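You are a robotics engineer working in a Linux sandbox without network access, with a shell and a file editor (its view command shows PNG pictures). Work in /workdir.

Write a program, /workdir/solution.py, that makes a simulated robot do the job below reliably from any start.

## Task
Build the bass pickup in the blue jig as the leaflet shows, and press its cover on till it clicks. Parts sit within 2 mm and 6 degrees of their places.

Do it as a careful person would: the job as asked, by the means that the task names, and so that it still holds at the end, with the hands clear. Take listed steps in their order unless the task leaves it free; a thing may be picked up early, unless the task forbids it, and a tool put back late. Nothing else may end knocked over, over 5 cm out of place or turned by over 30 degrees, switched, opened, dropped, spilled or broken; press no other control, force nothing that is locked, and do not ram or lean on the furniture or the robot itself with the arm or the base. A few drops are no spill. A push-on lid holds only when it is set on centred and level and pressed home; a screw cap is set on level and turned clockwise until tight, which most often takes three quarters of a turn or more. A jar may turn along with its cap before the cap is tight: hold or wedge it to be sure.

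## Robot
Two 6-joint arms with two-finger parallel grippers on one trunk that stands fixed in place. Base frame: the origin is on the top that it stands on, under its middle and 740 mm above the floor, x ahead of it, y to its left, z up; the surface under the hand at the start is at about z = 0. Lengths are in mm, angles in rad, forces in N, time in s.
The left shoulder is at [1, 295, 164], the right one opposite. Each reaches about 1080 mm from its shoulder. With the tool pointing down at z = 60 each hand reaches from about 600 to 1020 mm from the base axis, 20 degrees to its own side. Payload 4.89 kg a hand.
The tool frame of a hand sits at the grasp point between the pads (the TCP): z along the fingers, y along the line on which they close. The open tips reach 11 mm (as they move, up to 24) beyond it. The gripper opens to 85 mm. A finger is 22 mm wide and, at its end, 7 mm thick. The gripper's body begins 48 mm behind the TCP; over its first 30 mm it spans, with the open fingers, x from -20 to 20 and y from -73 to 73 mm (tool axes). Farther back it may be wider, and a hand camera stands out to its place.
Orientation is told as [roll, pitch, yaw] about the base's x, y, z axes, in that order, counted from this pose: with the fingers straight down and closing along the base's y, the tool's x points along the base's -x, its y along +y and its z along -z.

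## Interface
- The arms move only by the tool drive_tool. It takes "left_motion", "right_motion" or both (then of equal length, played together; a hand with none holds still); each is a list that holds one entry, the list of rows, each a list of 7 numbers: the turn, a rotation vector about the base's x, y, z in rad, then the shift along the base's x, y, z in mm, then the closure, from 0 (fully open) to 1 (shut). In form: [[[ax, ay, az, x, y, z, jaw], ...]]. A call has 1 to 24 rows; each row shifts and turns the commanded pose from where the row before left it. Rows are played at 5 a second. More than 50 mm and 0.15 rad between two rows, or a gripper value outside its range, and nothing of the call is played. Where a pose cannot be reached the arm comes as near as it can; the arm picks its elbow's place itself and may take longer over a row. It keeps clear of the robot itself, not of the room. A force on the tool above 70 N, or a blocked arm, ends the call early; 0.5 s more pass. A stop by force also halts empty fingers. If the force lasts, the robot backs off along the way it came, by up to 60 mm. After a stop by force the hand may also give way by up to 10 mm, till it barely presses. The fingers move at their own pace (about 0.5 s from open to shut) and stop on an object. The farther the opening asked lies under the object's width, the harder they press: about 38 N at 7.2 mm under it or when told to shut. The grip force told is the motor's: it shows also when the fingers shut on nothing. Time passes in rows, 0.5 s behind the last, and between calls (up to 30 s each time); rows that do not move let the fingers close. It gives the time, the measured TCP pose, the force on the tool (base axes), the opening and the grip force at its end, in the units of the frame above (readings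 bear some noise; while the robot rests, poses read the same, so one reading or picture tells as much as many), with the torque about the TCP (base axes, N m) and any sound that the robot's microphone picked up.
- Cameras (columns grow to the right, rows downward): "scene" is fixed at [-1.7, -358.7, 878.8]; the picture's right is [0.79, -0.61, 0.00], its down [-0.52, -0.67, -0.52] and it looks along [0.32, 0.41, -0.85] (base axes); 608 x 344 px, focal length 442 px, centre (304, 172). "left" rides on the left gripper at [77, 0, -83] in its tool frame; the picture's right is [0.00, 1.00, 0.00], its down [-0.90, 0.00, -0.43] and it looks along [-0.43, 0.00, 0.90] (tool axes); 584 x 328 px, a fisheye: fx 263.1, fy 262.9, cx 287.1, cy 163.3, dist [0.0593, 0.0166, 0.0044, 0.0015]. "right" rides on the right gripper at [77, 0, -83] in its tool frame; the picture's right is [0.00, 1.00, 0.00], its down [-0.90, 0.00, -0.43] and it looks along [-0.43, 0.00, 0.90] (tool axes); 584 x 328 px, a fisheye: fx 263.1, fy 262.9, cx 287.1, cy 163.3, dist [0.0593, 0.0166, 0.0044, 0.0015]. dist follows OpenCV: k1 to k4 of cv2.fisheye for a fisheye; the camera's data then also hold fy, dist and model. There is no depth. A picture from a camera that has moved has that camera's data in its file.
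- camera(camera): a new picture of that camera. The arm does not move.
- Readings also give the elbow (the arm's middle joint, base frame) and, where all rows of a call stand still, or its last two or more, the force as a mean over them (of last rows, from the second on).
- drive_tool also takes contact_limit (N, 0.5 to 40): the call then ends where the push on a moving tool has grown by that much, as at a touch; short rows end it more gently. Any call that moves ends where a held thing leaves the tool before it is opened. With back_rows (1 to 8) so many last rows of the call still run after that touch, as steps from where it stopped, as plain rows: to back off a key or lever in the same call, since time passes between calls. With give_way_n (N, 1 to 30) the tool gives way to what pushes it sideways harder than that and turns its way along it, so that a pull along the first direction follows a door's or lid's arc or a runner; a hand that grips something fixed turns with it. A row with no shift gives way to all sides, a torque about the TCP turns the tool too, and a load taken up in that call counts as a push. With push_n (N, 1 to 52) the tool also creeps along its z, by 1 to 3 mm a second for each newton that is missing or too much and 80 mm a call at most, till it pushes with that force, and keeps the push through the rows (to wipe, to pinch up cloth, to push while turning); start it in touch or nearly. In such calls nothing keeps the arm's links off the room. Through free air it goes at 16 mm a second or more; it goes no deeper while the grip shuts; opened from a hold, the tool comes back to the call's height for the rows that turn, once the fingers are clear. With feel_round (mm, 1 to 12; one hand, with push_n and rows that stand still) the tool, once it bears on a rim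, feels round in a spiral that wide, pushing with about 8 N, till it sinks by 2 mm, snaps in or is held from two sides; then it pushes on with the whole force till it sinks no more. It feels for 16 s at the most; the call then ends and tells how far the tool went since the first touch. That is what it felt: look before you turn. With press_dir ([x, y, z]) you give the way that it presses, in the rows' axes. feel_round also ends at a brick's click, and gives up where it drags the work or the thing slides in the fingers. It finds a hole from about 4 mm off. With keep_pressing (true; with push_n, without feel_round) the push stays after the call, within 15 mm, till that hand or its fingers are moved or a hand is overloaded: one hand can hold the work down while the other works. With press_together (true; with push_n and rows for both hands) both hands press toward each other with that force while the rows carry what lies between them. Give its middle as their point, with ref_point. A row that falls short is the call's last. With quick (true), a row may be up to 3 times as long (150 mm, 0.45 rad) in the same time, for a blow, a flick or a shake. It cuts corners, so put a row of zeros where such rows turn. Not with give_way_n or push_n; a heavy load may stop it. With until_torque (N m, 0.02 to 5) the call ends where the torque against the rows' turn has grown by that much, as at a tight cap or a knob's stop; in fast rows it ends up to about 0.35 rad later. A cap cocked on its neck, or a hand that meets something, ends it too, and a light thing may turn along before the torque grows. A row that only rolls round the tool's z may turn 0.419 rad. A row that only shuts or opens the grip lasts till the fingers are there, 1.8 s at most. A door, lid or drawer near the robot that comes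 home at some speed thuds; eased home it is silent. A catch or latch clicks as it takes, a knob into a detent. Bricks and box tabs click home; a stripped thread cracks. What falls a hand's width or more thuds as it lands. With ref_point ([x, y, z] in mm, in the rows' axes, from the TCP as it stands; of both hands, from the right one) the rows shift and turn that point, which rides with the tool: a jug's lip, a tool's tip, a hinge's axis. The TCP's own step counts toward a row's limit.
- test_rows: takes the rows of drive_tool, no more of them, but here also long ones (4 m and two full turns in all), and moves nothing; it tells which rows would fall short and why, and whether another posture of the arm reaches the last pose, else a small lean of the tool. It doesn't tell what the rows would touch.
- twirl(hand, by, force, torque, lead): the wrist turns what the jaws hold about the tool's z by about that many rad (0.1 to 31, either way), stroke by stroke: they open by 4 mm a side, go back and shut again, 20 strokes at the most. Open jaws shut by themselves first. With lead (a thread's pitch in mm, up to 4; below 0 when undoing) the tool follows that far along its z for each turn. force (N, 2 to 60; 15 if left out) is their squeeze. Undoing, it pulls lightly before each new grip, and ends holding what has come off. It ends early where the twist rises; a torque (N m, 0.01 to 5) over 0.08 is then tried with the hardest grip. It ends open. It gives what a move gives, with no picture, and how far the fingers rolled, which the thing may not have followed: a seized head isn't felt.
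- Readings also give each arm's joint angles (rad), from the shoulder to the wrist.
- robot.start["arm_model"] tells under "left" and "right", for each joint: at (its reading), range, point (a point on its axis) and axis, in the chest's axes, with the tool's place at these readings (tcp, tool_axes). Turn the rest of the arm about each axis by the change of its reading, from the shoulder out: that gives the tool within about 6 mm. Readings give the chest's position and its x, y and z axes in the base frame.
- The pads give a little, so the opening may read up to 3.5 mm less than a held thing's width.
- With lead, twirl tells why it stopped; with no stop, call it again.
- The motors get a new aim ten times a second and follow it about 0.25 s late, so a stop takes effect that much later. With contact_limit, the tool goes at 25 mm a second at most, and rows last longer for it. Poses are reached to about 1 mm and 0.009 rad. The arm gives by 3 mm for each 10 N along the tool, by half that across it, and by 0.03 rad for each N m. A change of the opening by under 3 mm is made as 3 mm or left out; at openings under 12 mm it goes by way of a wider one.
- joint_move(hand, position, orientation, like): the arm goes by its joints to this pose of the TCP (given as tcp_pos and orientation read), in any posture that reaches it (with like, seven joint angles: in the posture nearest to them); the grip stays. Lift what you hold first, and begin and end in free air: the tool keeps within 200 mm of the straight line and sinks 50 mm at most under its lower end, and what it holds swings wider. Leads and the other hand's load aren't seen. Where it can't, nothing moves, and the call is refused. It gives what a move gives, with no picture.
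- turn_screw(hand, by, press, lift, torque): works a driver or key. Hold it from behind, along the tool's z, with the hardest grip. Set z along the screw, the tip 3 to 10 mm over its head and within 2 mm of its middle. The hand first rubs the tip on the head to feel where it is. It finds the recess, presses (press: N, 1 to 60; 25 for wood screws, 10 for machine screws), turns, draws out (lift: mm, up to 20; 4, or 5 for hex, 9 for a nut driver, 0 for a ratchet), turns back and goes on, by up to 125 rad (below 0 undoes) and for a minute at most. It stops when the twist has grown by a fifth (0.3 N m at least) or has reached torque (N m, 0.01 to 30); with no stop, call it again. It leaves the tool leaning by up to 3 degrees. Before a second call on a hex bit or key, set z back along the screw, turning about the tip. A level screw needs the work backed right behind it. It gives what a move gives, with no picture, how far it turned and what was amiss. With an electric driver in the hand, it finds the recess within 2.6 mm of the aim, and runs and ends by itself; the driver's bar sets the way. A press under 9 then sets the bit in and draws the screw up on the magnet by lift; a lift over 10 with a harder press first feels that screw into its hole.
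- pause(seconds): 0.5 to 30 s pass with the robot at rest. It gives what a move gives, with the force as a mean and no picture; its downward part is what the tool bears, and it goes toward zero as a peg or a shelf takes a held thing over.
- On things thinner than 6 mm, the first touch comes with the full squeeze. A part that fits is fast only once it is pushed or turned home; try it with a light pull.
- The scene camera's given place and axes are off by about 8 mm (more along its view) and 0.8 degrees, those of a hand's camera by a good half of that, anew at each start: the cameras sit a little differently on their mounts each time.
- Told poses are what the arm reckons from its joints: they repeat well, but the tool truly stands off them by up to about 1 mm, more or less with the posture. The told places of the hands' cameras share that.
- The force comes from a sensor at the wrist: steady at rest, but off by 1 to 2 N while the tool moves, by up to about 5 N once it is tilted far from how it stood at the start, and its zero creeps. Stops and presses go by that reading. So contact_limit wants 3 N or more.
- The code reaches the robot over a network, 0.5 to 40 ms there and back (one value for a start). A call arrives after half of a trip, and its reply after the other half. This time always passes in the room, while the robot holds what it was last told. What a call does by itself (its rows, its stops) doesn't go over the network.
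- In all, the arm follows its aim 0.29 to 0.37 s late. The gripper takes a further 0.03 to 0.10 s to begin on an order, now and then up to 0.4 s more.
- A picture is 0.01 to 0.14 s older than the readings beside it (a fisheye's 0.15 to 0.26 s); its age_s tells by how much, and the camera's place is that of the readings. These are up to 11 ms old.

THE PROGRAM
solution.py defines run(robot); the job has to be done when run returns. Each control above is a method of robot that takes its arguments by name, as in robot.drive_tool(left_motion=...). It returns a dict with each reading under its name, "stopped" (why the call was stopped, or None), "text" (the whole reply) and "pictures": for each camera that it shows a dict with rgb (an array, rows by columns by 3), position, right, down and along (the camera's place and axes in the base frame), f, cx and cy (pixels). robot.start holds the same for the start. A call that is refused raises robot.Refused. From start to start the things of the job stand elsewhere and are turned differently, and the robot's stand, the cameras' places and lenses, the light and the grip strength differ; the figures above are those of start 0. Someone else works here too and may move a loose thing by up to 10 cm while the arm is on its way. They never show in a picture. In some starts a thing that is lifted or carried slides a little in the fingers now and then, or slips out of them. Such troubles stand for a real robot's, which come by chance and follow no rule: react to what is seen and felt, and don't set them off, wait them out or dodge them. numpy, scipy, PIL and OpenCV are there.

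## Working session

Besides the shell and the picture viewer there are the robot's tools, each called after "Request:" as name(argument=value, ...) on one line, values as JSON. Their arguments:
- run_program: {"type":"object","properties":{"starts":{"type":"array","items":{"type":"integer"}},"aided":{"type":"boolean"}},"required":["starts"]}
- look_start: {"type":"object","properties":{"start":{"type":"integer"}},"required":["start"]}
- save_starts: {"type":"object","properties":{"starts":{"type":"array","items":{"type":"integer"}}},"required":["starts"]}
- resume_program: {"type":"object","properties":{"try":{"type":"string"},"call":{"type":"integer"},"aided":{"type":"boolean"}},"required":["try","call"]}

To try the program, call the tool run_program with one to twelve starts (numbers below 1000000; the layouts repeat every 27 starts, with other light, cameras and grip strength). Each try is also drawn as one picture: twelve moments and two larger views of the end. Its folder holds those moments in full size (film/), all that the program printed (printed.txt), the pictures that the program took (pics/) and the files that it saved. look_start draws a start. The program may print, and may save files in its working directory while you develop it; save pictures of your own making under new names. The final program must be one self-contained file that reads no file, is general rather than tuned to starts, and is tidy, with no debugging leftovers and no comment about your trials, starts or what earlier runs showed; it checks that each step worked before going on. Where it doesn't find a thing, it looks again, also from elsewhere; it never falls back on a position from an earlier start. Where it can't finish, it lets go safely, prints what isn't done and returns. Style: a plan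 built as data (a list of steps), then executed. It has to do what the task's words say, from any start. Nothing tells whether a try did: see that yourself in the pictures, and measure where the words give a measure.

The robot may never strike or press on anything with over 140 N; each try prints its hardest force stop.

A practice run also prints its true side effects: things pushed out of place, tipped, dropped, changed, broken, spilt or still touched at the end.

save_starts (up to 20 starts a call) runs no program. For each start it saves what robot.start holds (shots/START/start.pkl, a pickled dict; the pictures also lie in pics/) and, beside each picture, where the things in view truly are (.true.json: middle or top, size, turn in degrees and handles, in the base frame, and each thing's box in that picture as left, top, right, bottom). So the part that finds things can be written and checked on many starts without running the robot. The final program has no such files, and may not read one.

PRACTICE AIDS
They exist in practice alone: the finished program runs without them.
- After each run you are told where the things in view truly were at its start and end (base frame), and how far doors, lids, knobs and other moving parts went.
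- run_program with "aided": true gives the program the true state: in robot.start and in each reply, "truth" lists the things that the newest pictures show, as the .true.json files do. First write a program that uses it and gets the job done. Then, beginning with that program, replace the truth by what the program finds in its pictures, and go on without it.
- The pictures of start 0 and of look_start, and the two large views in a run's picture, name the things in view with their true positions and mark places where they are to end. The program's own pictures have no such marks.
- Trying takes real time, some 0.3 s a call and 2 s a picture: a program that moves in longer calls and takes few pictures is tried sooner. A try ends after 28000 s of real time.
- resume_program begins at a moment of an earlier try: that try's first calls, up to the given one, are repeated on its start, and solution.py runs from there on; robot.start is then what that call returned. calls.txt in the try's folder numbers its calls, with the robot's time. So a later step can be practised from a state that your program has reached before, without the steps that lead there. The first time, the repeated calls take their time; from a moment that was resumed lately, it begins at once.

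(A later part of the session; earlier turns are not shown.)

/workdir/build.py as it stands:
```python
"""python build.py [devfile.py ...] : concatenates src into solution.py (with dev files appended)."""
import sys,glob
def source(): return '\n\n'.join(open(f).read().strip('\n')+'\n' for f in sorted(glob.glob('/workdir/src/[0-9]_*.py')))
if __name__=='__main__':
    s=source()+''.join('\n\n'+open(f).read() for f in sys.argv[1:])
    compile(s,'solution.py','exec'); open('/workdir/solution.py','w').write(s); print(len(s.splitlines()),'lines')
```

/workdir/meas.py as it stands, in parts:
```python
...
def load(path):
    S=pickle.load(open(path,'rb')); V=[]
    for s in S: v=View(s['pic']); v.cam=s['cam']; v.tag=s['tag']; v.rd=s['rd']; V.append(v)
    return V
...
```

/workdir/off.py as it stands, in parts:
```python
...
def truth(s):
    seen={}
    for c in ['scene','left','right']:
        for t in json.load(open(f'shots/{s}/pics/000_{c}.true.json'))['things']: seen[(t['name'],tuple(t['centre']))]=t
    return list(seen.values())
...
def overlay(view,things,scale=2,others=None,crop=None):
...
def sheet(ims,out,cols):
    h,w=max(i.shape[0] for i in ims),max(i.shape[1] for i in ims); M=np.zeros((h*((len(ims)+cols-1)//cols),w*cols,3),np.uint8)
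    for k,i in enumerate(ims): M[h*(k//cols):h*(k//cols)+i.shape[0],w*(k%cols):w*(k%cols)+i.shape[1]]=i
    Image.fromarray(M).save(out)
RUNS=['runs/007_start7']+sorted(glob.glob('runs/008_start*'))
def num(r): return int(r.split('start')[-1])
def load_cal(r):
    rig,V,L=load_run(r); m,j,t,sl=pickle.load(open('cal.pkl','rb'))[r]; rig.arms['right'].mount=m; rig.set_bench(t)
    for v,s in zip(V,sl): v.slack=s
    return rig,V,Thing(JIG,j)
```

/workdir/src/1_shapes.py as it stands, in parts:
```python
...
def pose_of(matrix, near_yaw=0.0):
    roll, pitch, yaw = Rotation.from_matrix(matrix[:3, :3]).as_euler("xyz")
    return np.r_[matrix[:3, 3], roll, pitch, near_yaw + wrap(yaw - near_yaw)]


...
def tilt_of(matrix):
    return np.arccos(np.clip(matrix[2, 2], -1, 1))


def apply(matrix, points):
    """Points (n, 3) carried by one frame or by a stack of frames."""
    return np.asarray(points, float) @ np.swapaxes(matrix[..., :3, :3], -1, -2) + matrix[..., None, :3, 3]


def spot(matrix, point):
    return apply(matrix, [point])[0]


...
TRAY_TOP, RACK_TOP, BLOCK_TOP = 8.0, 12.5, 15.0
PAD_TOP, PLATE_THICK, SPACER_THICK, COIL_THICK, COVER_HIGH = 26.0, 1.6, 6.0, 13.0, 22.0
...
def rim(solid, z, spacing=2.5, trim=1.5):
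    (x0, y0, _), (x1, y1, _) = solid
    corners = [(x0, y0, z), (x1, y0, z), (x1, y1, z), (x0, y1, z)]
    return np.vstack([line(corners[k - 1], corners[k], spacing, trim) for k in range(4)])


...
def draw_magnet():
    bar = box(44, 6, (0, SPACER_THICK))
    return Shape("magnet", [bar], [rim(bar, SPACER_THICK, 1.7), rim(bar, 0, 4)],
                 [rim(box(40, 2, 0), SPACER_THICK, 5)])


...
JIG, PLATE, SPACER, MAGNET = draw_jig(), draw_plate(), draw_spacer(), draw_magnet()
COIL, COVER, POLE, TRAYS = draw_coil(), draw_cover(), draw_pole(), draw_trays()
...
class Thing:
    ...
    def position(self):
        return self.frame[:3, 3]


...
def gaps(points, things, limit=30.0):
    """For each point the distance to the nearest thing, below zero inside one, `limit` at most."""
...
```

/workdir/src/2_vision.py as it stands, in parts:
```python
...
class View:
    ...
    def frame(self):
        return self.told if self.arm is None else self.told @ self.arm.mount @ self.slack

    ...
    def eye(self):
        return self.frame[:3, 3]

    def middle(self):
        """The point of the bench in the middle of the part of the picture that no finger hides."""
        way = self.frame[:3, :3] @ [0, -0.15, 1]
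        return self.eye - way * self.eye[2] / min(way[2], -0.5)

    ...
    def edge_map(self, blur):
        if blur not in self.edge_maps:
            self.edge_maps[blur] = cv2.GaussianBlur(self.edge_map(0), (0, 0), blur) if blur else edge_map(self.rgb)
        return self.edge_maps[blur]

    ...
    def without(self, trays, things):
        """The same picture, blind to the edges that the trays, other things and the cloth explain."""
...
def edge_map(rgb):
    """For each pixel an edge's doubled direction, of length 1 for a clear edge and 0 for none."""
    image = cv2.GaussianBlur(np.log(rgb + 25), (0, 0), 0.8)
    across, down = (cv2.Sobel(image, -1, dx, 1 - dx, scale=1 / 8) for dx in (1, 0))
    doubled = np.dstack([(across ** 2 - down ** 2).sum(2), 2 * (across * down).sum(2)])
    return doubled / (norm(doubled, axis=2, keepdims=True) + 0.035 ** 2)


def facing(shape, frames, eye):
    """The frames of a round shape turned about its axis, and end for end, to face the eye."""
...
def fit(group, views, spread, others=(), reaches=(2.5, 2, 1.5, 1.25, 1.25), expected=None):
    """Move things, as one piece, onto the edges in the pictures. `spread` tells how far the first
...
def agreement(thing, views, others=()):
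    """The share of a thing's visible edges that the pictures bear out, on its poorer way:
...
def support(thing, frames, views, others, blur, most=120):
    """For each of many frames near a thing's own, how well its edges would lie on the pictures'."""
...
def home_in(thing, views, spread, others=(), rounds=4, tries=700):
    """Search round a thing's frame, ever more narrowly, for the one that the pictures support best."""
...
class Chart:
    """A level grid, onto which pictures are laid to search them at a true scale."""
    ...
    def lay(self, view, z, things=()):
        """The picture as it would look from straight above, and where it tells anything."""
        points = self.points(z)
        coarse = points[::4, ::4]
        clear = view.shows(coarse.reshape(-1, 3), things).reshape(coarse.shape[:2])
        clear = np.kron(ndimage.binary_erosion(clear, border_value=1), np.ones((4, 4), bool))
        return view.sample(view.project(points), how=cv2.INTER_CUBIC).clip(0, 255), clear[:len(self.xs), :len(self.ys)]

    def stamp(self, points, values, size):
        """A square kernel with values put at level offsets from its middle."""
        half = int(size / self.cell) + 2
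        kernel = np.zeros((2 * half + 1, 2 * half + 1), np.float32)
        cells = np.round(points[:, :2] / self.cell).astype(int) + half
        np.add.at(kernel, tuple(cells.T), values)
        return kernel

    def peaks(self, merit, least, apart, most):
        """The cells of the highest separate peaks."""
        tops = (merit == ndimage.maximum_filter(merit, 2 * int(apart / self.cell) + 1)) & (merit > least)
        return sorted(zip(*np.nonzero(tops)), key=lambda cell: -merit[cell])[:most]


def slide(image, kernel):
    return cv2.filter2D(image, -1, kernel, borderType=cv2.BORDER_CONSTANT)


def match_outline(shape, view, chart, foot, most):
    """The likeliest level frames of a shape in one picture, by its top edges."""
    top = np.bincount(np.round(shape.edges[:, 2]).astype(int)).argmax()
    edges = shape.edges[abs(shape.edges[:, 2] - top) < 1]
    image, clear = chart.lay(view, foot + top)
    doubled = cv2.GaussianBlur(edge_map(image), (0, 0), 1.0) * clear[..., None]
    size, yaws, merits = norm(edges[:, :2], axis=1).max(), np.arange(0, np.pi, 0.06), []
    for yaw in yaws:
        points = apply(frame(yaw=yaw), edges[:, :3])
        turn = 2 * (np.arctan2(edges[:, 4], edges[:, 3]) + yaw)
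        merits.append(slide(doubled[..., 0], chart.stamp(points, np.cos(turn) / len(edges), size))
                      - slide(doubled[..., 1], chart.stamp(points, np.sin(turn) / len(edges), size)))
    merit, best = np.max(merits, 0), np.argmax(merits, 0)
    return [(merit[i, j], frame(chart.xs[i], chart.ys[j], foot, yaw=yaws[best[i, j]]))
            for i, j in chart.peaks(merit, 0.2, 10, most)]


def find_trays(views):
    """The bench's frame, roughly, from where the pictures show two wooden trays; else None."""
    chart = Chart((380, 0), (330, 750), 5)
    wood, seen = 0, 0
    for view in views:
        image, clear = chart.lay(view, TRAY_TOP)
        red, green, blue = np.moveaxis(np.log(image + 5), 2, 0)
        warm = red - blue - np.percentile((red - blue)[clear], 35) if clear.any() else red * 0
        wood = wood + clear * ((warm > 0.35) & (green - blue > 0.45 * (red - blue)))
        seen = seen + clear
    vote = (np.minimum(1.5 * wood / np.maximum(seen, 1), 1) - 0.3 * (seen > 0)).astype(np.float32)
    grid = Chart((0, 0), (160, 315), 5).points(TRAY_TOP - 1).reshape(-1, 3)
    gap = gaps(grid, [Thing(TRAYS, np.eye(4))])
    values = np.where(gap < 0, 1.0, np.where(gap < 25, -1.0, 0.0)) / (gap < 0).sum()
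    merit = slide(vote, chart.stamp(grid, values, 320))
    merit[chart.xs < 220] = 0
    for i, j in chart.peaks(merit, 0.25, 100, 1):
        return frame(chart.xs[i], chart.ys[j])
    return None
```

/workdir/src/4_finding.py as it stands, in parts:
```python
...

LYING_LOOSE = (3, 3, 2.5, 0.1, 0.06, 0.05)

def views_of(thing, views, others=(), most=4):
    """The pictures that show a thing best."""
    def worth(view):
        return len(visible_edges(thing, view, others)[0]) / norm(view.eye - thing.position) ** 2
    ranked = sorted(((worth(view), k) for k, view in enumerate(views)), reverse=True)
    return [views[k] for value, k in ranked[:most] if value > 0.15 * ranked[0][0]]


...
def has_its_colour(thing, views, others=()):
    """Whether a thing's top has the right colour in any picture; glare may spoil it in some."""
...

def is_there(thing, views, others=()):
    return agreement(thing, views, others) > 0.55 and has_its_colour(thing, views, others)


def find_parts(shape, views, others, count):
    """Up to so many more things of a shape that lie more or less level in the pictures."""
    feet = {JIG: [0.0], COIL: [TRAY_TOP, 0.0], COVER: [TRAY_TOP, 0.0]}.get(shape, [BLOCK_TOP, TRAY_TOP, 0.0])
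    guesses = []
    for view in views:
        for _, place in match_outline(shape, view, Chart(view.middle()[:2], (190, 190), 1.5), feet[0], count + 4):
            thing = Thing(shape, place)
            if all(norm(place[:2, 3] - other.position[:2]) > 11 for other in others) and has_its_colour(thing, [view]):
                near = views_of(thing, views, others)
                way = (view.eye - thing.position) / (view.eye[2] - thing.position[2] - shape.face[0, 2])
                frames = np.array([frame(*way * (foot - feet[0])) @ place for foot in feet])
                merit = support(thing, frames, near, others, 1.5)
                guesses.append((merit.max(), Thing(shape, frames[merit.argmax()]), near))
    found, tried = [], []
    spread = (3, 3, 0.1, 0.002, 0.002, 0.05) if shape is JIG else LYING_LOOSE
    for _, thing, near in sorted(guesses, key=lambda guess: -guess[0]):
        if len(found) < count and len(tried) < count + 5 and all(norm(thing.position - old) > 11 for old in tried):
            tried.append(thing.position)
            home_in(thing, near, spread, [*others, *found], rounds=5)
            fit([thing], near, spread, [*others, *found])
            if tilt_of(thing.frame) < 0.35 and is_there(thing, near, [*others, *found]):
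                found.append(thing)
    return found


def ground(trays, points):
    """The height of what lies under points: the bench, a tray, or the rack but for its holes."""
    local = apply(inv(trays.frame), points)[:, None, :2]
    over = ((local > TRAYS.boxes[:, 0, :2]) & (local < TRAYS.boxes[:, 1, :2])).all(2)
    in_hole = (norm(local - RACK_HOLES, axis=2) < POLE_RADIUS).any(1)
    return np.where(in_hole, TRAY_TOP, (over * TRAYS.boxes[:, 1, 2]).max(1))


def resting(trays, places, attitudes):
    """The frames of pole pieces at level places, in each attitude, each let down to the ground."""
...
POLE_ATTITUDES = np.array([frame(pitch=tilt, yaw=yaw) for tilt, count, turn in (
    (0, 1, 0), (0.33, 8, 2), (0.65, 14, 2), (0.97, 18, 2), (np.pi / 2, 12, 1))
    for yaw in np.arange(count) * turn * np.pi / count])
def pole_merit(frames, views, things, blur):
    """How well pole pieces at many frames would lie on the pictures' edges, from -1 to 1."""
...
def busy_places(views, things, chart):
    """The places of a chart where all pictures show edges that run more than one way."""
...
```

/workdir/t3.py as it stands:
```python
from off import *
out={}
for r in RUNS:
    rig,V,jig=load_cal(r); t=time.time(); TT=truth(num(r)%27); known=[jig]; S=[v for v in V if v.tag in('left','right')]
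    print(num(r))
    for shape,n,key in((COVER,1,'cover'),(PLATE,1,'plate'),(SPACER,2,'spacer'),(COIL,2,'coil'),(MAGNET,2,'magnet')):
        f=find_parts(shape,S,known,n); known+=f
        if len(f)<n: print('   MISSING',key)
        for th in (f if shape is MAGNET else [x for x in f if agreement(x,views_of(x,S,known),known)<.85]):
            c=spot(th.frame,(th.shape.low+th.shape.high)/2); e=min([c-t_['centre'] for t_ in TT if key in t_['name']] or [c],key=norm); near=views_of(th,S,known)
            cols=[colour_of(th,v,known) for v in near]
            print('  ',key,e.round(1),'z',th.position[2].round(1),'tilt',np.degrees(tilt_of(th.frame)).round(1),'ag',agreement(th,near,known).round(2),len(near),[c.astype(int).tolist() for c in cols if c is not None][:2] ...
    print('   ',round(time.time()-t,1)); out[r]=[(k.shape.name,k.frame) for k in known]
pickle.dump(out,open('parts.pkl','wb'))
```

```bash
cd /workdir; python - <<'EOF'
s=open('/workdir/src/4_finding.py').read()
a=s.index("def is_there("); b=s.index("def ground(")
s=s[:a]+'''def is_there(thing, views, others=()):
    return agreement(thing, views, others) > 0.68 and has_its_colour(thing, views, others)


def find_parts(shape, views, others, count):
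    """Up to so many more things of a shape that lie more or less level in the pictures."""
    feet = {JIG: [0.0], COIL: [TRAY_TOP, 0.0], COVER: [TRAY_TOP, 0.0]}.get(shape, [BLOCK_TOP, TRAY_TOP, 0.0])
    spread = (3, 3, 0.1, 0.002, 0.002, 0.05) if shape is JIG else LYING_LOOSE
    guesses = [(merit, Thing(shape, place), view) for view in views
               for merit, place in match_outline(shape, view, Chart(view.middle()[:2], (190, 190), 1.5), feet[0])]
    found, tried = [], []
    for _, thing, view in sorted(guesses, key=lambda guess: -guess[0]):
        known = [*others, *found]
        if len(found) == count or len(tried) > count + 8:
            break
        if any(norm(thing.position[:2] - place[:2]) < 8 for place in tried + [other.position for other in known]):
            continue
        if not has_its_colour(thing, [view], known):
            continue
        tried.append(thing.position)
        near = views_of(thing, views, known)
        way = (view.eye - thing.position) / (view.eye[2] - thing.position[2] - shape.face[0, 2])
        frames = np.array([frame(*way * (foot - feet[0])) @ thing.frame for foot in feet])
        thing.frame = frames[support(thing, frames, near, known, 2.0).argmax()]
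        home_in(thing, near, spread, known, rounds=5)
        fit([thing], near, spread, known)
        if tilt_of(thing.frame) < 0.35 and is_there(thing, near, known):
            found.append(thing)
    return found


'''+s[b:]
open('/workdir/src/4_finding.py','w').write(s)
s=open('/workdir/src/2_vision.py').read()
a=s.index("def match_outline("); b=s.index("def find_trays(")
s=s[:a]+'''def match_outline(shape, view, chart, foot):
    """The likeliest level frames of a shape in one picture, by its top edges. Those that run
    crosswise count as much as those that run lengthwise, however few they are."""
    top = np.bincount(np.round(shape.edges[:, 2]).astype(int)).argmax()
    edges = shape.edges[abs(shape.edges[:, 2] - top) < 1]
    weights = (edges[:, 3:5] ** 2 / (edges[:, 3:5] ** 2).sum(0)).mean(1)
    image, clear = chart.lay(view, foot + top)
    doubled = cv2.GaussianBlur(edge_map(image), (0, 0), 1.0) * clear[..., None]
    size, yaws, merits = norm(edges[:, :2], axis=1).max(), np.arange(0, np.pi, 0.06), []
    for yaw in yaws:
        points = apply(frame(yaw=yaw), edges[:, :3])
        turn = 2 * (np.arctan2(edges[:, 4], edges[:, 3]) + yaw)
        merits.append(slide(doubled[..., 0], chart.stamp(points, np.cos(turn) * weights, size))
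                      - slide(doubled[..., 1], chart.stamp(points, np.sin(turn) * weights, size)))
    merit, best = np.max(merits, 0), np.argmax(merits, 0)
    return [(merit[i, j], frame(chart.xs[i], chart.ys[j], foot, yaw=yaws[best[i, j]]))
            for i, j in chart.peaks(merit, 0.2, 10, 8)]


'''+s[b:]
open('/workdir/src/2_vision.py','w').write(s)
EOF
python t3.py
```

```text
7
   spacer [0.  0.3 0.3] z 15.3 tilt 1.1 ag 0.77 4 [[254, 253, 227], [221, 208, 183]]
   spacer [-0.3  0.4 -0.2] z 14.8 tilt 1.2 ag 0.77 4 [[254, 254, 236], [254, 254, 243]]
   magnet [-0.8  0.1 -0.7] z 14.3 tilt 1.4 ag 0.8 3 [[211, 206, 201], [204, 199, 192]]
   magnet [-0.3  0.6 -0. ] z 15.0 tilt 0.8 ag 0.85 3 [[219, 213, 205], [190, 184, 178]]
    21.1
27
   magnet [-0.2  0.3  0.1] z 15.1 tilt 1.5 ag 0.96 2 [[162, 158, 153], [150, 146, 141]]
   magnet [-0.8  0.4 -1.4] z 13.6 tilt 0.9 ag 0.9 2 [[153, 149, 144], [156, 152, 148]]
    18.6
28
   magnet [ 0.   0.2 -1.1] z 13.9 tilt 3.6 ag 0.86 2 [[160, 145, 132], [150, 137, 123]]
   magnet [-0.7  0.3 -2.4] z 12.6 tilt 0.3 ag 0.76 2 [[155, 142, 130], [156, 143, 130]]
    17.8
31
   MISSING magnet
   magnet [ 1.   0.4 -0.4] z 14.6 tilt 3.1 ag 0.84 2 [[232, 224, 217], [198, 191, 184]]
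    19.7
39
   MISSING magnet
   magnet [-0.5  0.4 -1.1] z 13.9 tilt 0.8 ag 0.84 2 [[156, 155, 148], [170, 169, 161]]
    19.0
41
   magnet [-1.3  0.4 -2.4] z 12.7 tilt 13.6 ag 0.7 2 [[146, 143, 132], [123, 119, 108]]
   magnet [-0.3  0.6 -1.3] z 13.7 tilt 2.6 ag 0.84 2 [[146, 144, 132], [134, 131, 121]]
    17.0
44
   magnet [0.1 0.2 0.3] z 15.3 tilt 3.0 ag 0.9 2 [[164, 164, 153], [164, 165, 152]]
   magnet [-0.5  0.1 -0.9] z 14.1 tilt 2.0 ag 0.84 2 [[167, 168, 158], [176, 176, 166]]
    17.0
46
   magnet [-0.4  0.1  0.4] z 15.4 tilt 2.8 ag 0.9 2 [[175, 161, 146], [147, 134, 121]]
   magnet [-0.9 -0.2 -0.8] z 14.2 tilt 0.8 ag 0.71 2 [[171, 158, 144], [159, 147, 135]]
    16.7
47
   spacer [-0.6  0.4  0.6] z 15.6 tilt 1.5 ag 0.77 3 [[217, 200, 173], [196, 180, 152]]
   spacer [-0.6  0.5  0.4] z 15.4 tilt 1.2 ag 0.82 3 [[232, 216, 189], [250, 234, 204]]
   magnet [0.2 0.7 1. ] z 16.0 tilt 4.9 ag 0.9 2 [[176, 167, 156], [140, 133, 122]]
   magnet [-0.7  0.6 -0.3] z 14.7 tilt 3.0 ag 0.81 2 [[175, 166, 155], [145, 137, 127]]
    17.5
50
   plate [0.2 0.4 0.1] z 14.9 tilt 1.9 ag 0.83 3 [[132, 99, 41], [132, 98, 40]]
   MISSING magnet
   magnet [ 0.2  0.9 -0.6] z 14.4 tilt 5.0 ag 0.87 2 [[143, 140, 137], [138, 135, 131]]
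    19.4
52
   magnet [-0.1 -0.1  0.2] z 15.2 tilt 4.3 ag 0.9 2 [[191, 184, 178], [171, 164, 158]]
   magnet [-0.2 -0.1  0.1] z 15.1 tilt 4.0 ag 0.9 2 [[194, 187, 183], [190, 183, 178]]
    17.3
```

```bash
cd /workdir; cat > t4.py <<'EOF'
from off import *
ims=[]
for r in ('runs/008_start31','runs/008_start50'):
    rig,V,jig=load_cal(r); TT=truth(num(r)%27); S=[v for v in V if v.tag in('left',)]
    M=[Thing(MAGNET,frame(*t['centre'][:2],15,yaw=np.pi/2)) for t in TT if 'magnet' in t['name']]
    for m in M:
        fit([m],S,(2,2,.5,.01,.01,.02),M); print(pose_of(m.frame),[agreement(m,[v],M).round(2) for v in S])
    for v in S: ims.append(overlay(v,M,3,crop=((M[0].position+M[1].position)/2,90)))
sheet(ims,'v/a.png',3)
EOF
python t4.py
```

```text
[265.52 140.36  14.36  -0.01   0.     1.57] [np.float64(0.92), np.float64(0.0), np.float64(0.88)]
[308.09 140.4   14.99  -0.01  -0.     1.57] [np.float64(0.71), np.float64(0.0), np.float64(0.76)]
[215.5  340.44  15.01  -0.01   0.     1.57] [np.float64(0.64), np.float64(0.0), np.float64(0.82)]
[257.49 340.61  15.08  -0.01   0.     1.58] [np.float64(0.67), np.float64(0.0), np.float64(0.94)]
```

View /workdir/v/a.png

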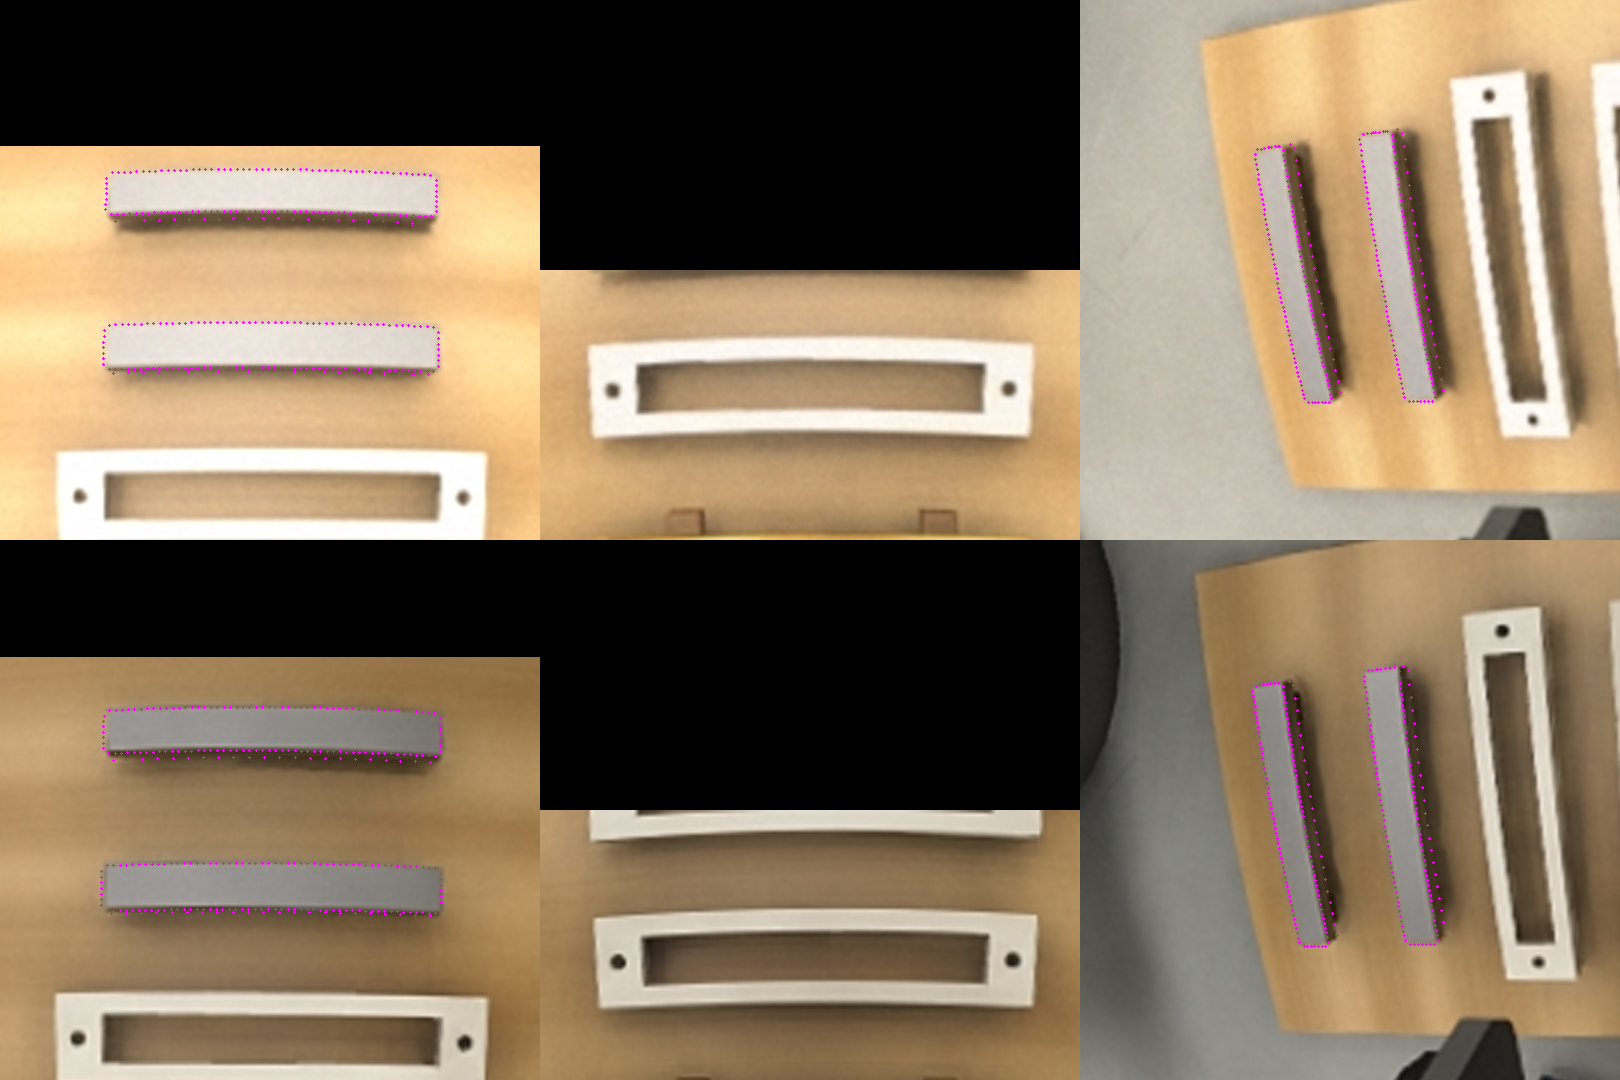

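```bash
cd /workdir; python - <<'EOF'
s=open('/workdir/src/1_shapes.py').read()
s=s.replace("""[rim(bar, SPACER_THICK, 1.7), rim(bar, 0, 4)],
                 [rim""","""[rim(bar, SPACER_THICK, 1.7)], [rim""")
open('/workdir/src/1_shapes.py','w').write(s)
s=open('/workdir/src/4_finding.py').read()
s=s.replace("LYING_LOOSE = (3, 3, 2.5, 0.1, 0.06, 0.05)","""# How far a thing may be from a guess, along and about its own axes.
LYING_LEVEL = (2.5, 2.5, 0.3, 0.003, 0.003, 0.04)
LYING_ASKEW = (3, 3, 3, 0.12, 0.08, 0.05)""")
s=s.replace("""    spread = (3, 3, 0.1, 0.002, 0.002, 0.05) if shape is JIG else LYING_LOOSE
""","")
s=s.replace("""        home_in(thing, near, spread, known, rounds=5)
        fit([thing], near, spread, known)
        if tilt_of(thing.frame) < 0.35 and is_there(thing, near, known):
""","""        pin_down(thing, near, known)
        if tilt_of(thing.frame) < 0.35 and is_there(thing, near, known):
""")
s=s.replace('''def find_parts(''','''def pin_down(thing, views, others):
    """Fit a thing to pictures as lying level, or askew where they clearly show it so."""
    home_in(thing, views, LYING_LEVEL, others, tries=250)
    fit([thing], views, LYING_LEVEL, others)
    level = agreement(thing, views, others)
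    if level < 0.85 and thing.shape is not JIG:
        askew = Thing(thing.shape, thing.frame)
        home_in(askew, views, LYING_ASKEW, others, rounds=5)
        fit([askew], views, LYING_ASKEW, others)
        if agreement(askew, views, others) > level + 0.12:
            thing.frame = askew.frame


def find_parts(''')
open('/workdir/src/4_finding.py','w').write(s)
EOF
sed -i 's/<.85\]/<.85 or tilt_of(x.frame)>.03]/' t3.py; python t3.py
```

```text
7
   plate [-0.2  0.2  0.6] z 15.3 tilt 0.3 ag 0.85 4 [[160, 120, 50], [145, 108, 43]]
   spacer [0.  0.4 0.3] z 15.3 tilt 0.0 ag 0.77 4 [[254, 253, 227], [221, 208, 183]]
   spacer [-0.2  0.3 -0.1] z 14.9 tilt 0.1 ag 0.81 4 [[254, 254, 236], [254, 254, 243]]
   magnet [-0.7 -0.2 -0.8] z 14.2 tilt 0.2 ag 0.85 3 [[211, 206, 200], [204, 199, 193]]
   magnet [-0.9  0.7 -0.8] z 14.2 tilt 0.3 ag 0.88 3 [[219, 214, 206], [191, 185, 178]]
    18.8
27
   magnet [-0.7  0.3 -0.5] z 14.5 tilt 0.0 ag 0.89 2 [[163, 159, 154], [150, 146, 141]]
   magnet [-0.8  0.5 -1. ] z 14.0 tilt 0.1 ag 0.86 2 [[152, 149, 144], [156, 152, 148]]
    16.2
28
   magnet [-0.6  0.  -1.6] z 13.4 tilt 0.0 ag 0.89 2 [[159, 145, 132], [150, 137, 124]]
   magnet [-0.3  0.2 -1.3] z 13.7 tilt 0.2 ag 0.92 2 [[155, 142, 130], [156, 142, 130]]
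    16.1
31
   MISSING magnet
   magnet [ 0.4  0.6 -0.9] z 14.1 tilt 0.1 ag 0.82 2 [[231, 224, 216], [198, 192, 184]]
    19.0
39
   magnet [-0.1  0.4 -0.3] z 14.7 tilt 0.2 ag 0.93 2 [[157, 156, 147], [170, 168, 159]]
   magnet [-0.2  0.4 -0.8] z 14.2 tilt 0.3 ag 0.96 2 [[155, 155, 148], [170, 169, 161]]
    15.6
41
   magnet [ 0.1  1.1 -0.4] z 14.6 tilt 0.2 ag 1.0 2 [[146, 143, 131], [122, 118, 107]]
   magnet [ 0.2  0.8 -0.5] z 14.5 tilt 0.3 ag 0.93 2 [[146, 143, 132], [134, 131, 121]]
    14.8
44
   magnet [-0.4  0.3 -0.3] z 14.7 tilt 0.1 ag 0.93 2 [[163, 165, 153], [164, 165, 152]]
   magnet [-0.5  0.2 -0.4] z 14.6 tilt 0.2 ag 0.93 2 [[167, 168, 158], [176, 176, 166]]
    15.3
46
   plate [-0.5  0.8  0.2] z 10.1 tilt 8.8 ag 0.98 3 [[138, 97, 35], [147, 103, 38]]
   MISSING magnet
   magnet [-0.9 -0.  -0.2] z 14.8 tilt 0.2 ag 0.91 2 [[175, 161, 147], [147, 134, 121]]
    17.2
47
   plate [-0.3 -1.   2.7] z 9.7 tilt 12.8 ag 0.96 2 [[153, 111, 43], [145, 105, 41]]
   spacer [-0.5  0.5  0.4] z 15.4 tilt 0.1 ag 0.74 3 [[217, 200, 172], [196, 180, 152]]
   spacer [-0.5  0.5  0.5] z 15.5 tilt 0.1 ag 0.79 3 [[232, 216, 189], [250, 233, 203]]
   magnet [-0.6  0.6  0.3] z 15.3 tilt 0.1 ag 0.92 2 [[176, 166, 155], [141, 133, 122]]
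   magnet [-0.7  0.7  0.1] z 15.1 tilt 0.1 ag 0.86 2 [[175, 166, 155], [145, 137, 127]]
    15.1
50
   magnet [-0.3  0.9 -0.9] z 14.1 tilt 0.1 ag 0.89 2 [[143, 140, 137], [138, 135, 131]]
   magnet [-0.1  0.5 -0.8] z 14.2 tilt 0.6 ag 0.89 2 [[147, 143, 140], [152, 149, 145]]
    14.5
52
   magnet [-0.6  0.  -0.2] z 14.8 tilt 0.1 ag 0.93 2 [[190, 184, 178], [171, 164, 158]]
   magnet [-0.6 -0.  -0.3] z 14.7 tilt 0.2 ag 0.93 2 [[194, 187, 183], [190, 183, 178]]
    15.3
```

```bash
cd /workdir; cat > t4.py <<'EOF'
from off import *
import off
P=pickle.load(open('parts.pkl','rb')); SH={s.name:s for s in(JIG,PLATE,SPACER,MAGNET,COIL,COVER)}
_p=off.pin_down
def pd(t,v,o):
    a=pose_of(t.frame); _p(t,v,o); print('  ',a[[0,1,2,5]],'->',pose_of(t.frame),agreement(t,v,o).round(2),has_its_colour(t,v,o))
off.pin_down=pd
for r in ('runs/008_start31','runs/008_start46'):
    rig,V,jig=load_cal(r); TT=truth(num(r)%27); S=[v for v in V if v.tag in('left','right')]
    K=[Thing(SH[n],f) for n,f in P[r] if n!='magnet']; print(r)
    off.find_parts(MAGNET,S,K,2)
EOF
python t4.py | cut -c1-150
```

```text
runs/008_start31
   [307.32 141.6   15.     1.56] -> [307.43 140.63  14.11   0.     0.     1.57] 0.82 True
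   [616.16  51.18  15.     1.26] -> [607.93  56.08  20.12   0.74   0.28   1.28] 0.52 True
   [ 523.89 -163.6    15.      1.56] -> [ 522.55 -165.52   28.64   -0.97    0.01    1.56] 0.61 True
   [438.83 178.48   7.81   1.56] -> [438.63 179.3    7.51  -0.     0.01   1.6 ] 0.25 False
   [ 514.93 -324.42   -0.45    1.38] -> [ 508.61 -326.69   -0.84   -0.02    0.      1.51] 0.31 True
   [ 256.64 -357.58    7.79    2.94] -> [ 258.31 -356.81    6.04    0.     -0.01    2.96] 0.26 True
   [ 504.93 -240.3    -0.42    1.86] -> [ 503.   -235.35   -0.02   -0.     -0.      1.8 ] 0.38 True
   [ 538.89 -108.1    15.      0.12] -> [ 546.96 -102.35   12.42   -0.     -0.01    0.28] 0.27 True
   [ 522.8  -329.89   -0.46    1.56] -> [ 508.29 -328.67   -0.9     0.01    0.01    1.51] 0.28 True
   [547.49  17.21  -0.43   1.08] -> [552.1   30.92   4.17  -0.88   0.01   0.63] 0.23 True
   [ 127.12 -325.16   -0.45    0.84] -> [ 124.35 -316.55   -1.97   -0.02   -0.02    0.98] 0.18 True
runs/008_start46
   [214.52 340.72  15.     1.56] -> [214.15 339.97  14.76  -0.    -0.     1.57] 0.91 True
   [256.53 339.97  15.     1.56] -> [256.12 339.76  14.48  -0.    -0.     1.57] 0.64 True
   [304.75  69.21  15.     0.06] -> [303.89  71.94  15.82  -0.    -0.    -0.07] 0.53 True
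   [317.15  75.93   7.78   2.94] -> [314.94  68.72   9.67  -0.    -0.01  -3.14] 0.0 False
   [318.02 226.72  15.     0.  ] -> [314.45 222.36  12.76  -0.52   0.13  -0.08] 0.52 True
   [505.69 -10.18  15.     0.12] -> [499.39 -11.13  16.11   0.01  -0.     0.14] 0.37 True
   [ 462.77 -128.31   -0.43    1.5 ] -> [ 458.85 -128.98   -0.92   -0.01   -0.01    1.47] 0.25 True
   [306.97  48.18   7.78   0.  ] -> [307.56  49.13   6.13   0.     0.     0.01] 0.16 True
   [316.17  48.91   7.8    0.  ] -> [314.62  48.13   6.7   -0.     0.    -0.01] 0.3 True
   [463.35  19.94   7.78   1.56] -> [461.72  19.95   6.62  -0.     0.     1.58] 0.29 True
   [474.25  36.21  15.     1.62] -> [471.19  36.83  16.49   0.02   0.01   1.6 ] 0.48 True
```

```bash
cd /workdir; sed -i 's/agreement(thing, views, others) > 0.68 and/agreement(thing, views, others) > 0.6 and/' src/4_finding.py; cat >> off.py <<'EOF'
SH={s.name:s for s in(JIG,PLATE,SPACER,MAGNET,COIL,COVER)}
def load_parts(r):
    rig,V,jig=load_cal(r); K=[Thing(SH[n],f) for n,f in pickle.load(open('parts.pkl','rb'))[r]]
    return rig,V,K
def true_poles(r): return [t for t in truth(num(r)%27) if 'pole' in t['name']]
EOF
cat > t5.py <<'EOF'
from off import *
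ims=[]
for r in RUNS[:9]:
    rig,V,K=load_parts(r); S=[v for v in V if v.tag=='right']; t=time.time()
    K=K+[rig.room[4]]
    B=[v.without(rig.bench,K) for v in S]
    ch=Chart(spot(rig.bench.frame,(-50,-230,0))[:2],(240,170),2)
    b=busy_places(B,K,ch); im=cv2.applyColorMap((b*400).clip(0,255).astype(np.uint8),cv2.COLORMAP_JET)[...,::-1].copy(); im=cv2.resize(im,None,fx=2,fy=2)
    vals=[]
    for p in true_poles(r):
        i,j=[(p['centre'][k]-a[0])/2 for k,a in enumerate((ch.xs,ch.ys))]; cv2.circle(im,(int(2*j),int(2*i)),12,(255,255,255),1); vals.append(b[round(i),round(j)])
    print(num(r),np.array(vals),[(b>x).sum() for x in(.15,.2,.25,.3)],round(time.time()-t,1)); ims.append(im)
sheet(ims,'v/a.png',5)
EOF
python t5.py | sed 's/np.int64//g'
```

```text
7 [0.72 0.68 0.66 0.64 0.6  0.4  0.67 0.47] [(30096), (21842), (10628), (5995)] 1.5
27 [0.6  0.62 0.65 0.69 0.68 0.66 0.67 0.69] [(14820), (8726), (5357), (3235)] 1.5
28 [0.61 0.62 0.58 0.69 0.32 0.68 0.7  0.72] [(30350), (14042), (7079), (4181)] 1.5
31 [0.64 0.69 0.69 0.7  0.67 0.37 0.49 0.68] [(26464), (16402), (8875), (5179)] 1.5
39 [0.66 0.66 0.62 0.68 0.64 0.4  0.57 0.68] [(22437), (10652), (6174), (3905)] 1.6
41 [0.66 0.63 0.71 0.71 0.6  0.65 0.36 0.64] [(12316), (7752), (5004), (3223)] 1.7
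44 [0.7  0.39 0.68 0.71 0.67 0.66 0.67 0.65] [(17003), (9690), (6150), (3795)] 1.7
46 [0.65 0.66 0.71 0.66 0.65 0.59 0.65 0.69] [(20258), (11634), (6517), (3803)] 1.6
47 [0.67 0.62 0.68 0.67 0.7  0.66 0.6  0.66] [(12452), (7591), (4792), (3046)] 1.7
```

View /workdir/v/a.png

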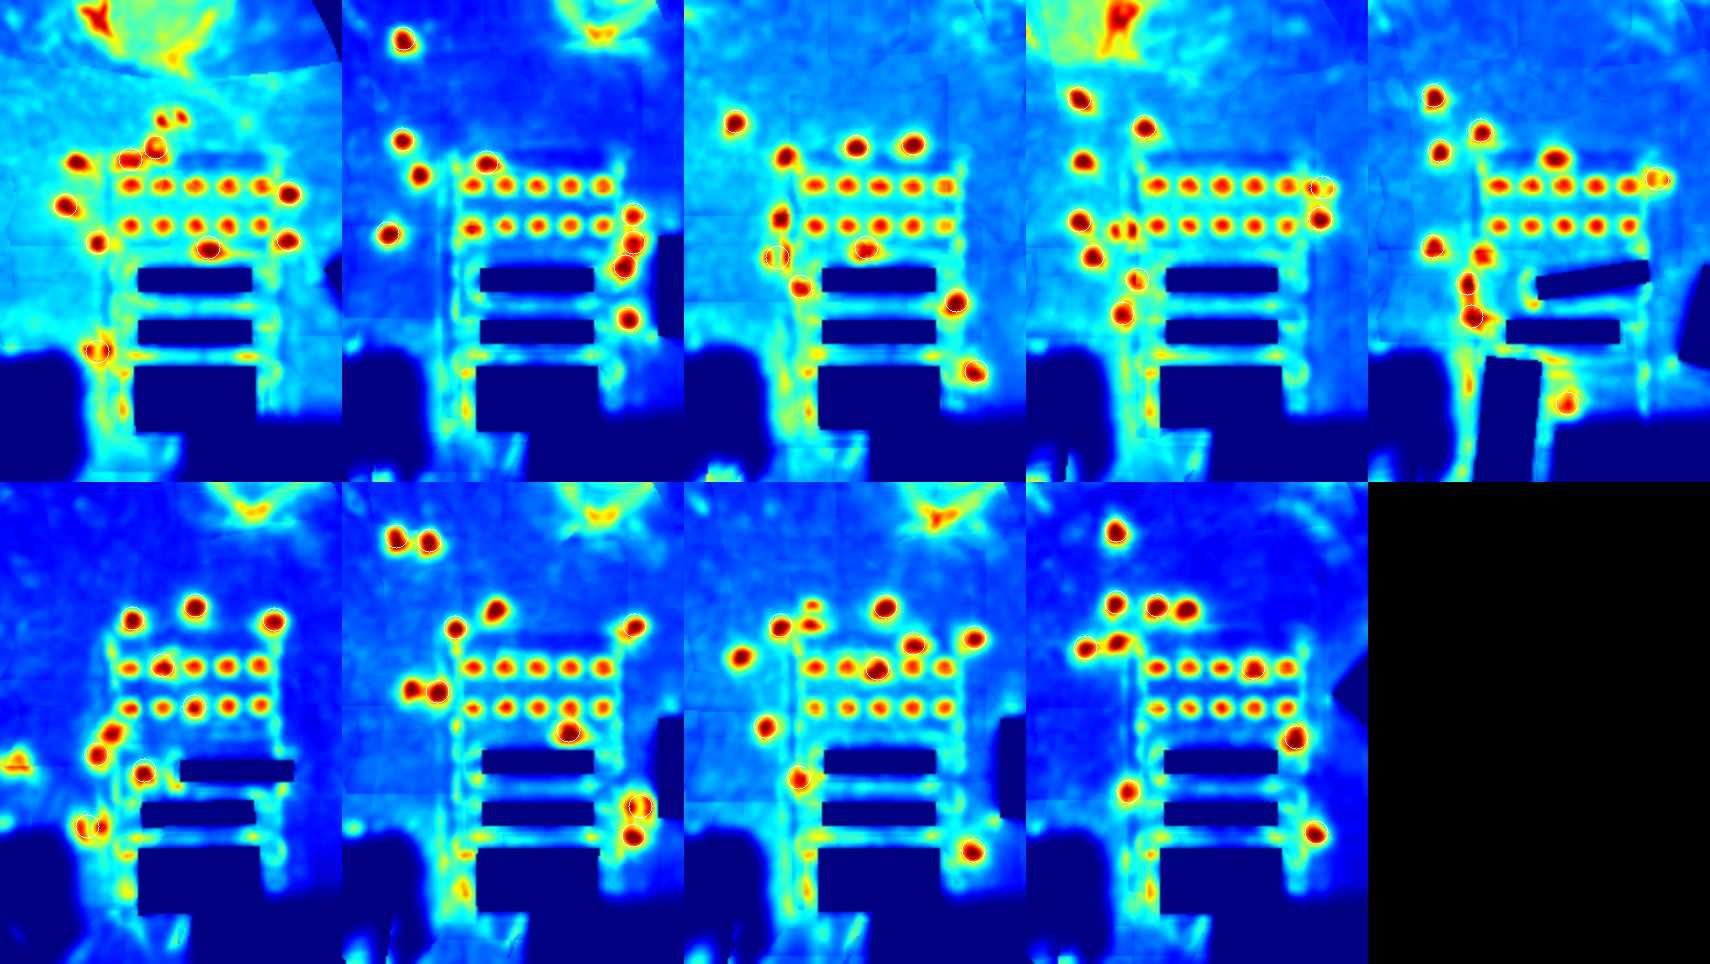

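```bash
cd /workdir; python - <<'EOF'
s=open('/workdir/src/4_finding.py').read()
s=s.rstrip('\n')+'''


def settle_pole(trays, place):
    """A pole piece's frame, made to stand or lie true where it nearly does."""
    place = facing(POLE, place, place[:3, 3] + [1, 0, 1000])
    axis, tilt = place[:3, 2], tilt_of(place)
    tilt = 0.0 if tilt < 0.17 else np.pi / 2 if tilt > 1.35 else tilt
    attitude = frame(*place[:3, 3], pitch=tilt, yaw=np.arctan2(axis[1], axis[0]))
    rested = resting(trays, place[None, :2, 3], attitude[None])[0]
    return rested if abs(rested[2, 3] - place[2, 3]) < 2.5 else attitude


def pin_down_pole(place, views, trays, things):
    """A pole piece fitted to pictures from a guess at its frame, and how well it fits."""
    pole = Thing(POLE, place)
    near = views_of(pole, views, things, 5)
    home_in(pole, near, (1.2, 1.2, 1.2, 0.12, 0.12, 0), things, tries=250)
    pole.frame = settle_pole(trays, pole.frame)
    tilt = tilt_of(pole.frame)
    spread = (0.1, 1, 1, 0.1, 0, 0) if tilt > 1.5 else (1, 1, 0.1, 0, 0, 0) if tilt < 0.1 else (1, 1, 1, 0.1, 0.1, 0)
    home_in(pole, near, 0.5 * np.array(spread), things, tries=140)
    return pole, pole_merit(pole.frame[None], near, things, 0.7)[0]


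def find_poles(views, trays, things, chart, count):
    """Up to so many pole pieces within a chart, however they stand, lean or lie; the surest first."""
    views = [view.without(trays, things) for view in views]
    busy = ndimage.grey_closing(busy_places(views, things, chart), 7)
    places = chart.points(0)[busy > max(0.42, np.sort(busy.ravel())[-min(1200, busy.size)])][:, :2]
    if not len(places):
        return []
    frames = resting(trays, places, POLE_ATTITUDES)
    frames = frames[gaps(frames[:, :3, 3], [trays, *things]) > 2.5]
    merits = pole_merit(frames, views, things, 1.2)
    found = []
    while len(frames) and merits.max() > 0.13 and len(found) < count + 6:
        place = frames[merits.argmax()]
        pole, merit = pin_down_pole(place, views, trays, things)
        found.append((merit, pole))
        rest = norm(frames[:, :3, 3] - place[:3, 3], axis=1) > 9
        frames, merits = frames[rest], merits[rest]
    return sorted(found, key=lambda item: -item[0])
'''
open('/workdir/src/4_finding.py','w').write(s)
EOF
cat > t5.py <<'EOF'
from off import *
out={}
for r in RUNS:
    rig,V,K=load_parts(r); S=[v for v in V if v.tag=='right']; t=time.time()
    K=K+[rig.room[4]]
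    ch=Chart(spot(rig.bench.frame,(-50,-230,0))[:2],(240,170),2)
    F=find_poles(S,rig.bench,K,ch,10); T=true_poles(r); line=''
    for m,p in F:
        q=min(T,key=lambda q:norm(p.position-q['centre'])); e=p.position-q['centre']; tl=np.degrees(tilt_of(p.frame))
        line+=f' {m:.2f}'+((f'[{norm(e[:2]):.1f},{e[2]:.0f}]'+(f't{tl:.0f}/{q["tilt"]}' if abs(tl)>1 or q['tilt'] else '')) if norm(e)<6 else f'?t{tl:.0f}')
    print(num(r),line,round(time.time()-t,1)); out[r]=[(m,p.frame) for m,p in F]
pickle.dump(out,open('poles.pkl','wb'))
EOF
python t5.py
```

```text
7  0.54?t0 0.45[0.5,-1] 0.45?t29 0.45[2.7,-1]t16/0 0.42[3.1,-0]t25/0 0.37[0.9,-1] 0.35[0.6,-0]t60/56 0.34[0.8,-0]t90/90 0.33[0.9,-1] 0.31?t58 0.30?t19 0.28?t20 0.28?t20 0.27[0.7,-1] 0.26?t12 0.26?t34 7.4
27  0.52[0.6,-1] 0.51?t0 0.48[0.8,-1] 0.44?t0 0.39[0.1,-3] 0.39[0.9,-1] 0.36?t51 0.35[0.7,-1] 0.35[2.1,-1]t12/0 0.34[0.5,0]t34/31 0.34[0.8,-1] 0.29?t29 0.28?t27 0.27?t35 0.25?t18 0.24?t26 7.7
28  0.49?t0 0.47[0.7,-1] 0.45[0.9,-1] 0.45[0.9,-1] 0.45?t0 0.40[0.4,-1] 0.40[0.7,-1] 0.32[0.9,-3] 0.31[0.9,-1] 0.29?t23 0.29?t24 0.28?t11 0.28?t29 0.27[2.1,1]t50/90 0.26?t20 0.21?t51 7.3
31  0.51[3.7,0]t24/0 0.51?t0 0.47[0.5,-3] 0.38[0.8,-1] 0.37[0.5,-1] 0.34[2.8,-0]t20/0 0.33[0.4,-1] 0.32?t90 0.32?t41 0.31?t31 0.30?t18 0.30?t33 0.29[5.3,-3]t15/0 0.28[2.8,-1]t14/0 0.28[0.6,-0]t90/90 0.13?t59 7.3
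39  0.50[0.7,-1] 0.47?t22 0.44[0.8,-1] 0.40?t0 0.40[3.3,-0]t23/0 0.39[0.8,0]t41/47 0.37[0.6,-1] 0.35?t13 0.32[1.7,-0]t11/0 0.30?t33 0.30[0.2,-1] 0.28?t13 0.27?t24 0.27?t22 0.26?t25 0.25?t33 7.4
41  0.59[0.5,-1] 0.56[0.3,-1] 0.52[1.1,-1]t10/0 0.49[0.4,-0]t19/16 0.46[0.5,-1] 0.42[0.9,-1] 0.37?t17 0.34?t18 0.30[3.1,4]t57/90 0.30[2.3,1]t19/0 0.30?t70 0.27?t28 0.27?t23 0.25?t27 0.24?t57 0.23?t54 7.1
44  0.54[0.5,-1] 0.48?t24 0.48?t23 0.45[0.5,-1] 0.43[0.8,-1] 0.41[0.3,-1] 0.40[0.5,-1] 0.37[0.4,-1] 0.35?t0 0.32[0.4,-1] 0.31[0.5,-0]t90/90 0.30?t17 0.28?t15 0.27?t21 0.27?t18 0.26?t34 7.2
46  0.56[0.6,-1] 0.51[1.4,-1] 0.43[0.8,-1] 0.42[0.8,1]t20/20 0.40[2.5,-1]t16/0 0.40[0.4,-1] 0.38?t0 0.32[0.4,-1] 0.32[1.2,-1] 0.31?t45 0.28?t57 0.27[5.9,-1]t42/0 0.26?t20 0.25?t25 0.25?t35 0.20?t61 7.3
47  0.54?t0 0.50[2.4,-1]t14/0 0.49[1.1,-1] 0.47[0.4,-1] 0.46?t0 0.44[0.2,-1] 0.42[0.6,-1] 0.37[1.2,-3] 0.36[0.6,-1] 0.32?t16 0.30[2.5,-1]t12/0 0.28?t34 0.27?t27 0.27?t19 0.27?t20 0.26?t28 7.1
50  0.51[0.5,-1] 0.50?t0 0.49[0.7,-1] 0.46[0.3,-1] 0.38[0.3,-1] 0.35[0.4,-0]t51/54 0.35?t0 0.34[5.2,-0]t31/0 0.30[4.7,-0]t30/0 0.30?t14 0.29[2.6,0]t17/0 0.28?t22 0.28?t12 0.28?t15 0.25?t26 0.25?t30 6.7
52  0.52[1.1,-1] 0.48?t0 0.47[2.0,-0]t19/0 0.43?t22 0.38[0.7,-1] 0.37[2.7,-0]t15/0 0.36[2.4,-1]t21/0 0.36[3.3,-0]t14/0 0.34[1.0,-1] 0.29?t12 0.29?t32 0.29?t45 0.27?t19 0.26?t22 0.25?t13 0.24?t0 6.8
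```

```bash
cd /workdir; cat > t6.py <<'EOF'
from off import *
def tframe(q):
    return frame(*q['centre'],pitch=np.radians(q['tilt']),yaw=np.radians(q['yaw']))
ims=[]
for r,ks in (('runs/008_start31',(3,5,6)),('runs/008_start50',(0,5,7)),('runs/008_start28',(4,)),('runs/008_start41',(6,))):
    rig,V,K=load_parts(r); S=[v for v in V if v.tag=='right']; T=true_poles(r)
    for k in ks:
        p=Thing(POLE,tframe(T[k])); p.frame[2,3]-=.4; N=views_of(p,S,K,5); print(T[k]['centre'],T[k]['tilt'],[int(norm(v.eye-p.position)) for v in N])
        row=[overlay(v,[],5,crop=(p.position,19)) for v in N]; row+=[row[0]*0]*(5-len(row))
        row2=[overlay(v,[p],5,crop=(p.position,19)) for v in N[:3]]; row2+=[row[0]*0]*(3-len(row2))
        ims+=row+row2
sheet(ims,'v/a.png',8)
EOF
python t6.py
```

```text
[173.0, -412.0, 10.0] 0 [219, 236, 257, 217, 349]
[262.0, -169.0, 5.0] 90 [205, 223, 271, 291, 309]
[354.0, -354.0, 18.0] 0 [200, 216, 220, 232]
[340.0, -163.0, 10.0] 0 [215, 233, 235, 250]
[312.0, -170.0, 10.0] 0 [211, 228, 237, 239, 240]
[283.0, -162.0, 9.0] 54 [209, 216, 224, 246]
[332.0, -222.0, 5.0] 90 [216, 232, 234, 250, 243]
[374.0, -171.0, 5.0] 90 [248, 249, 263, 298]
```

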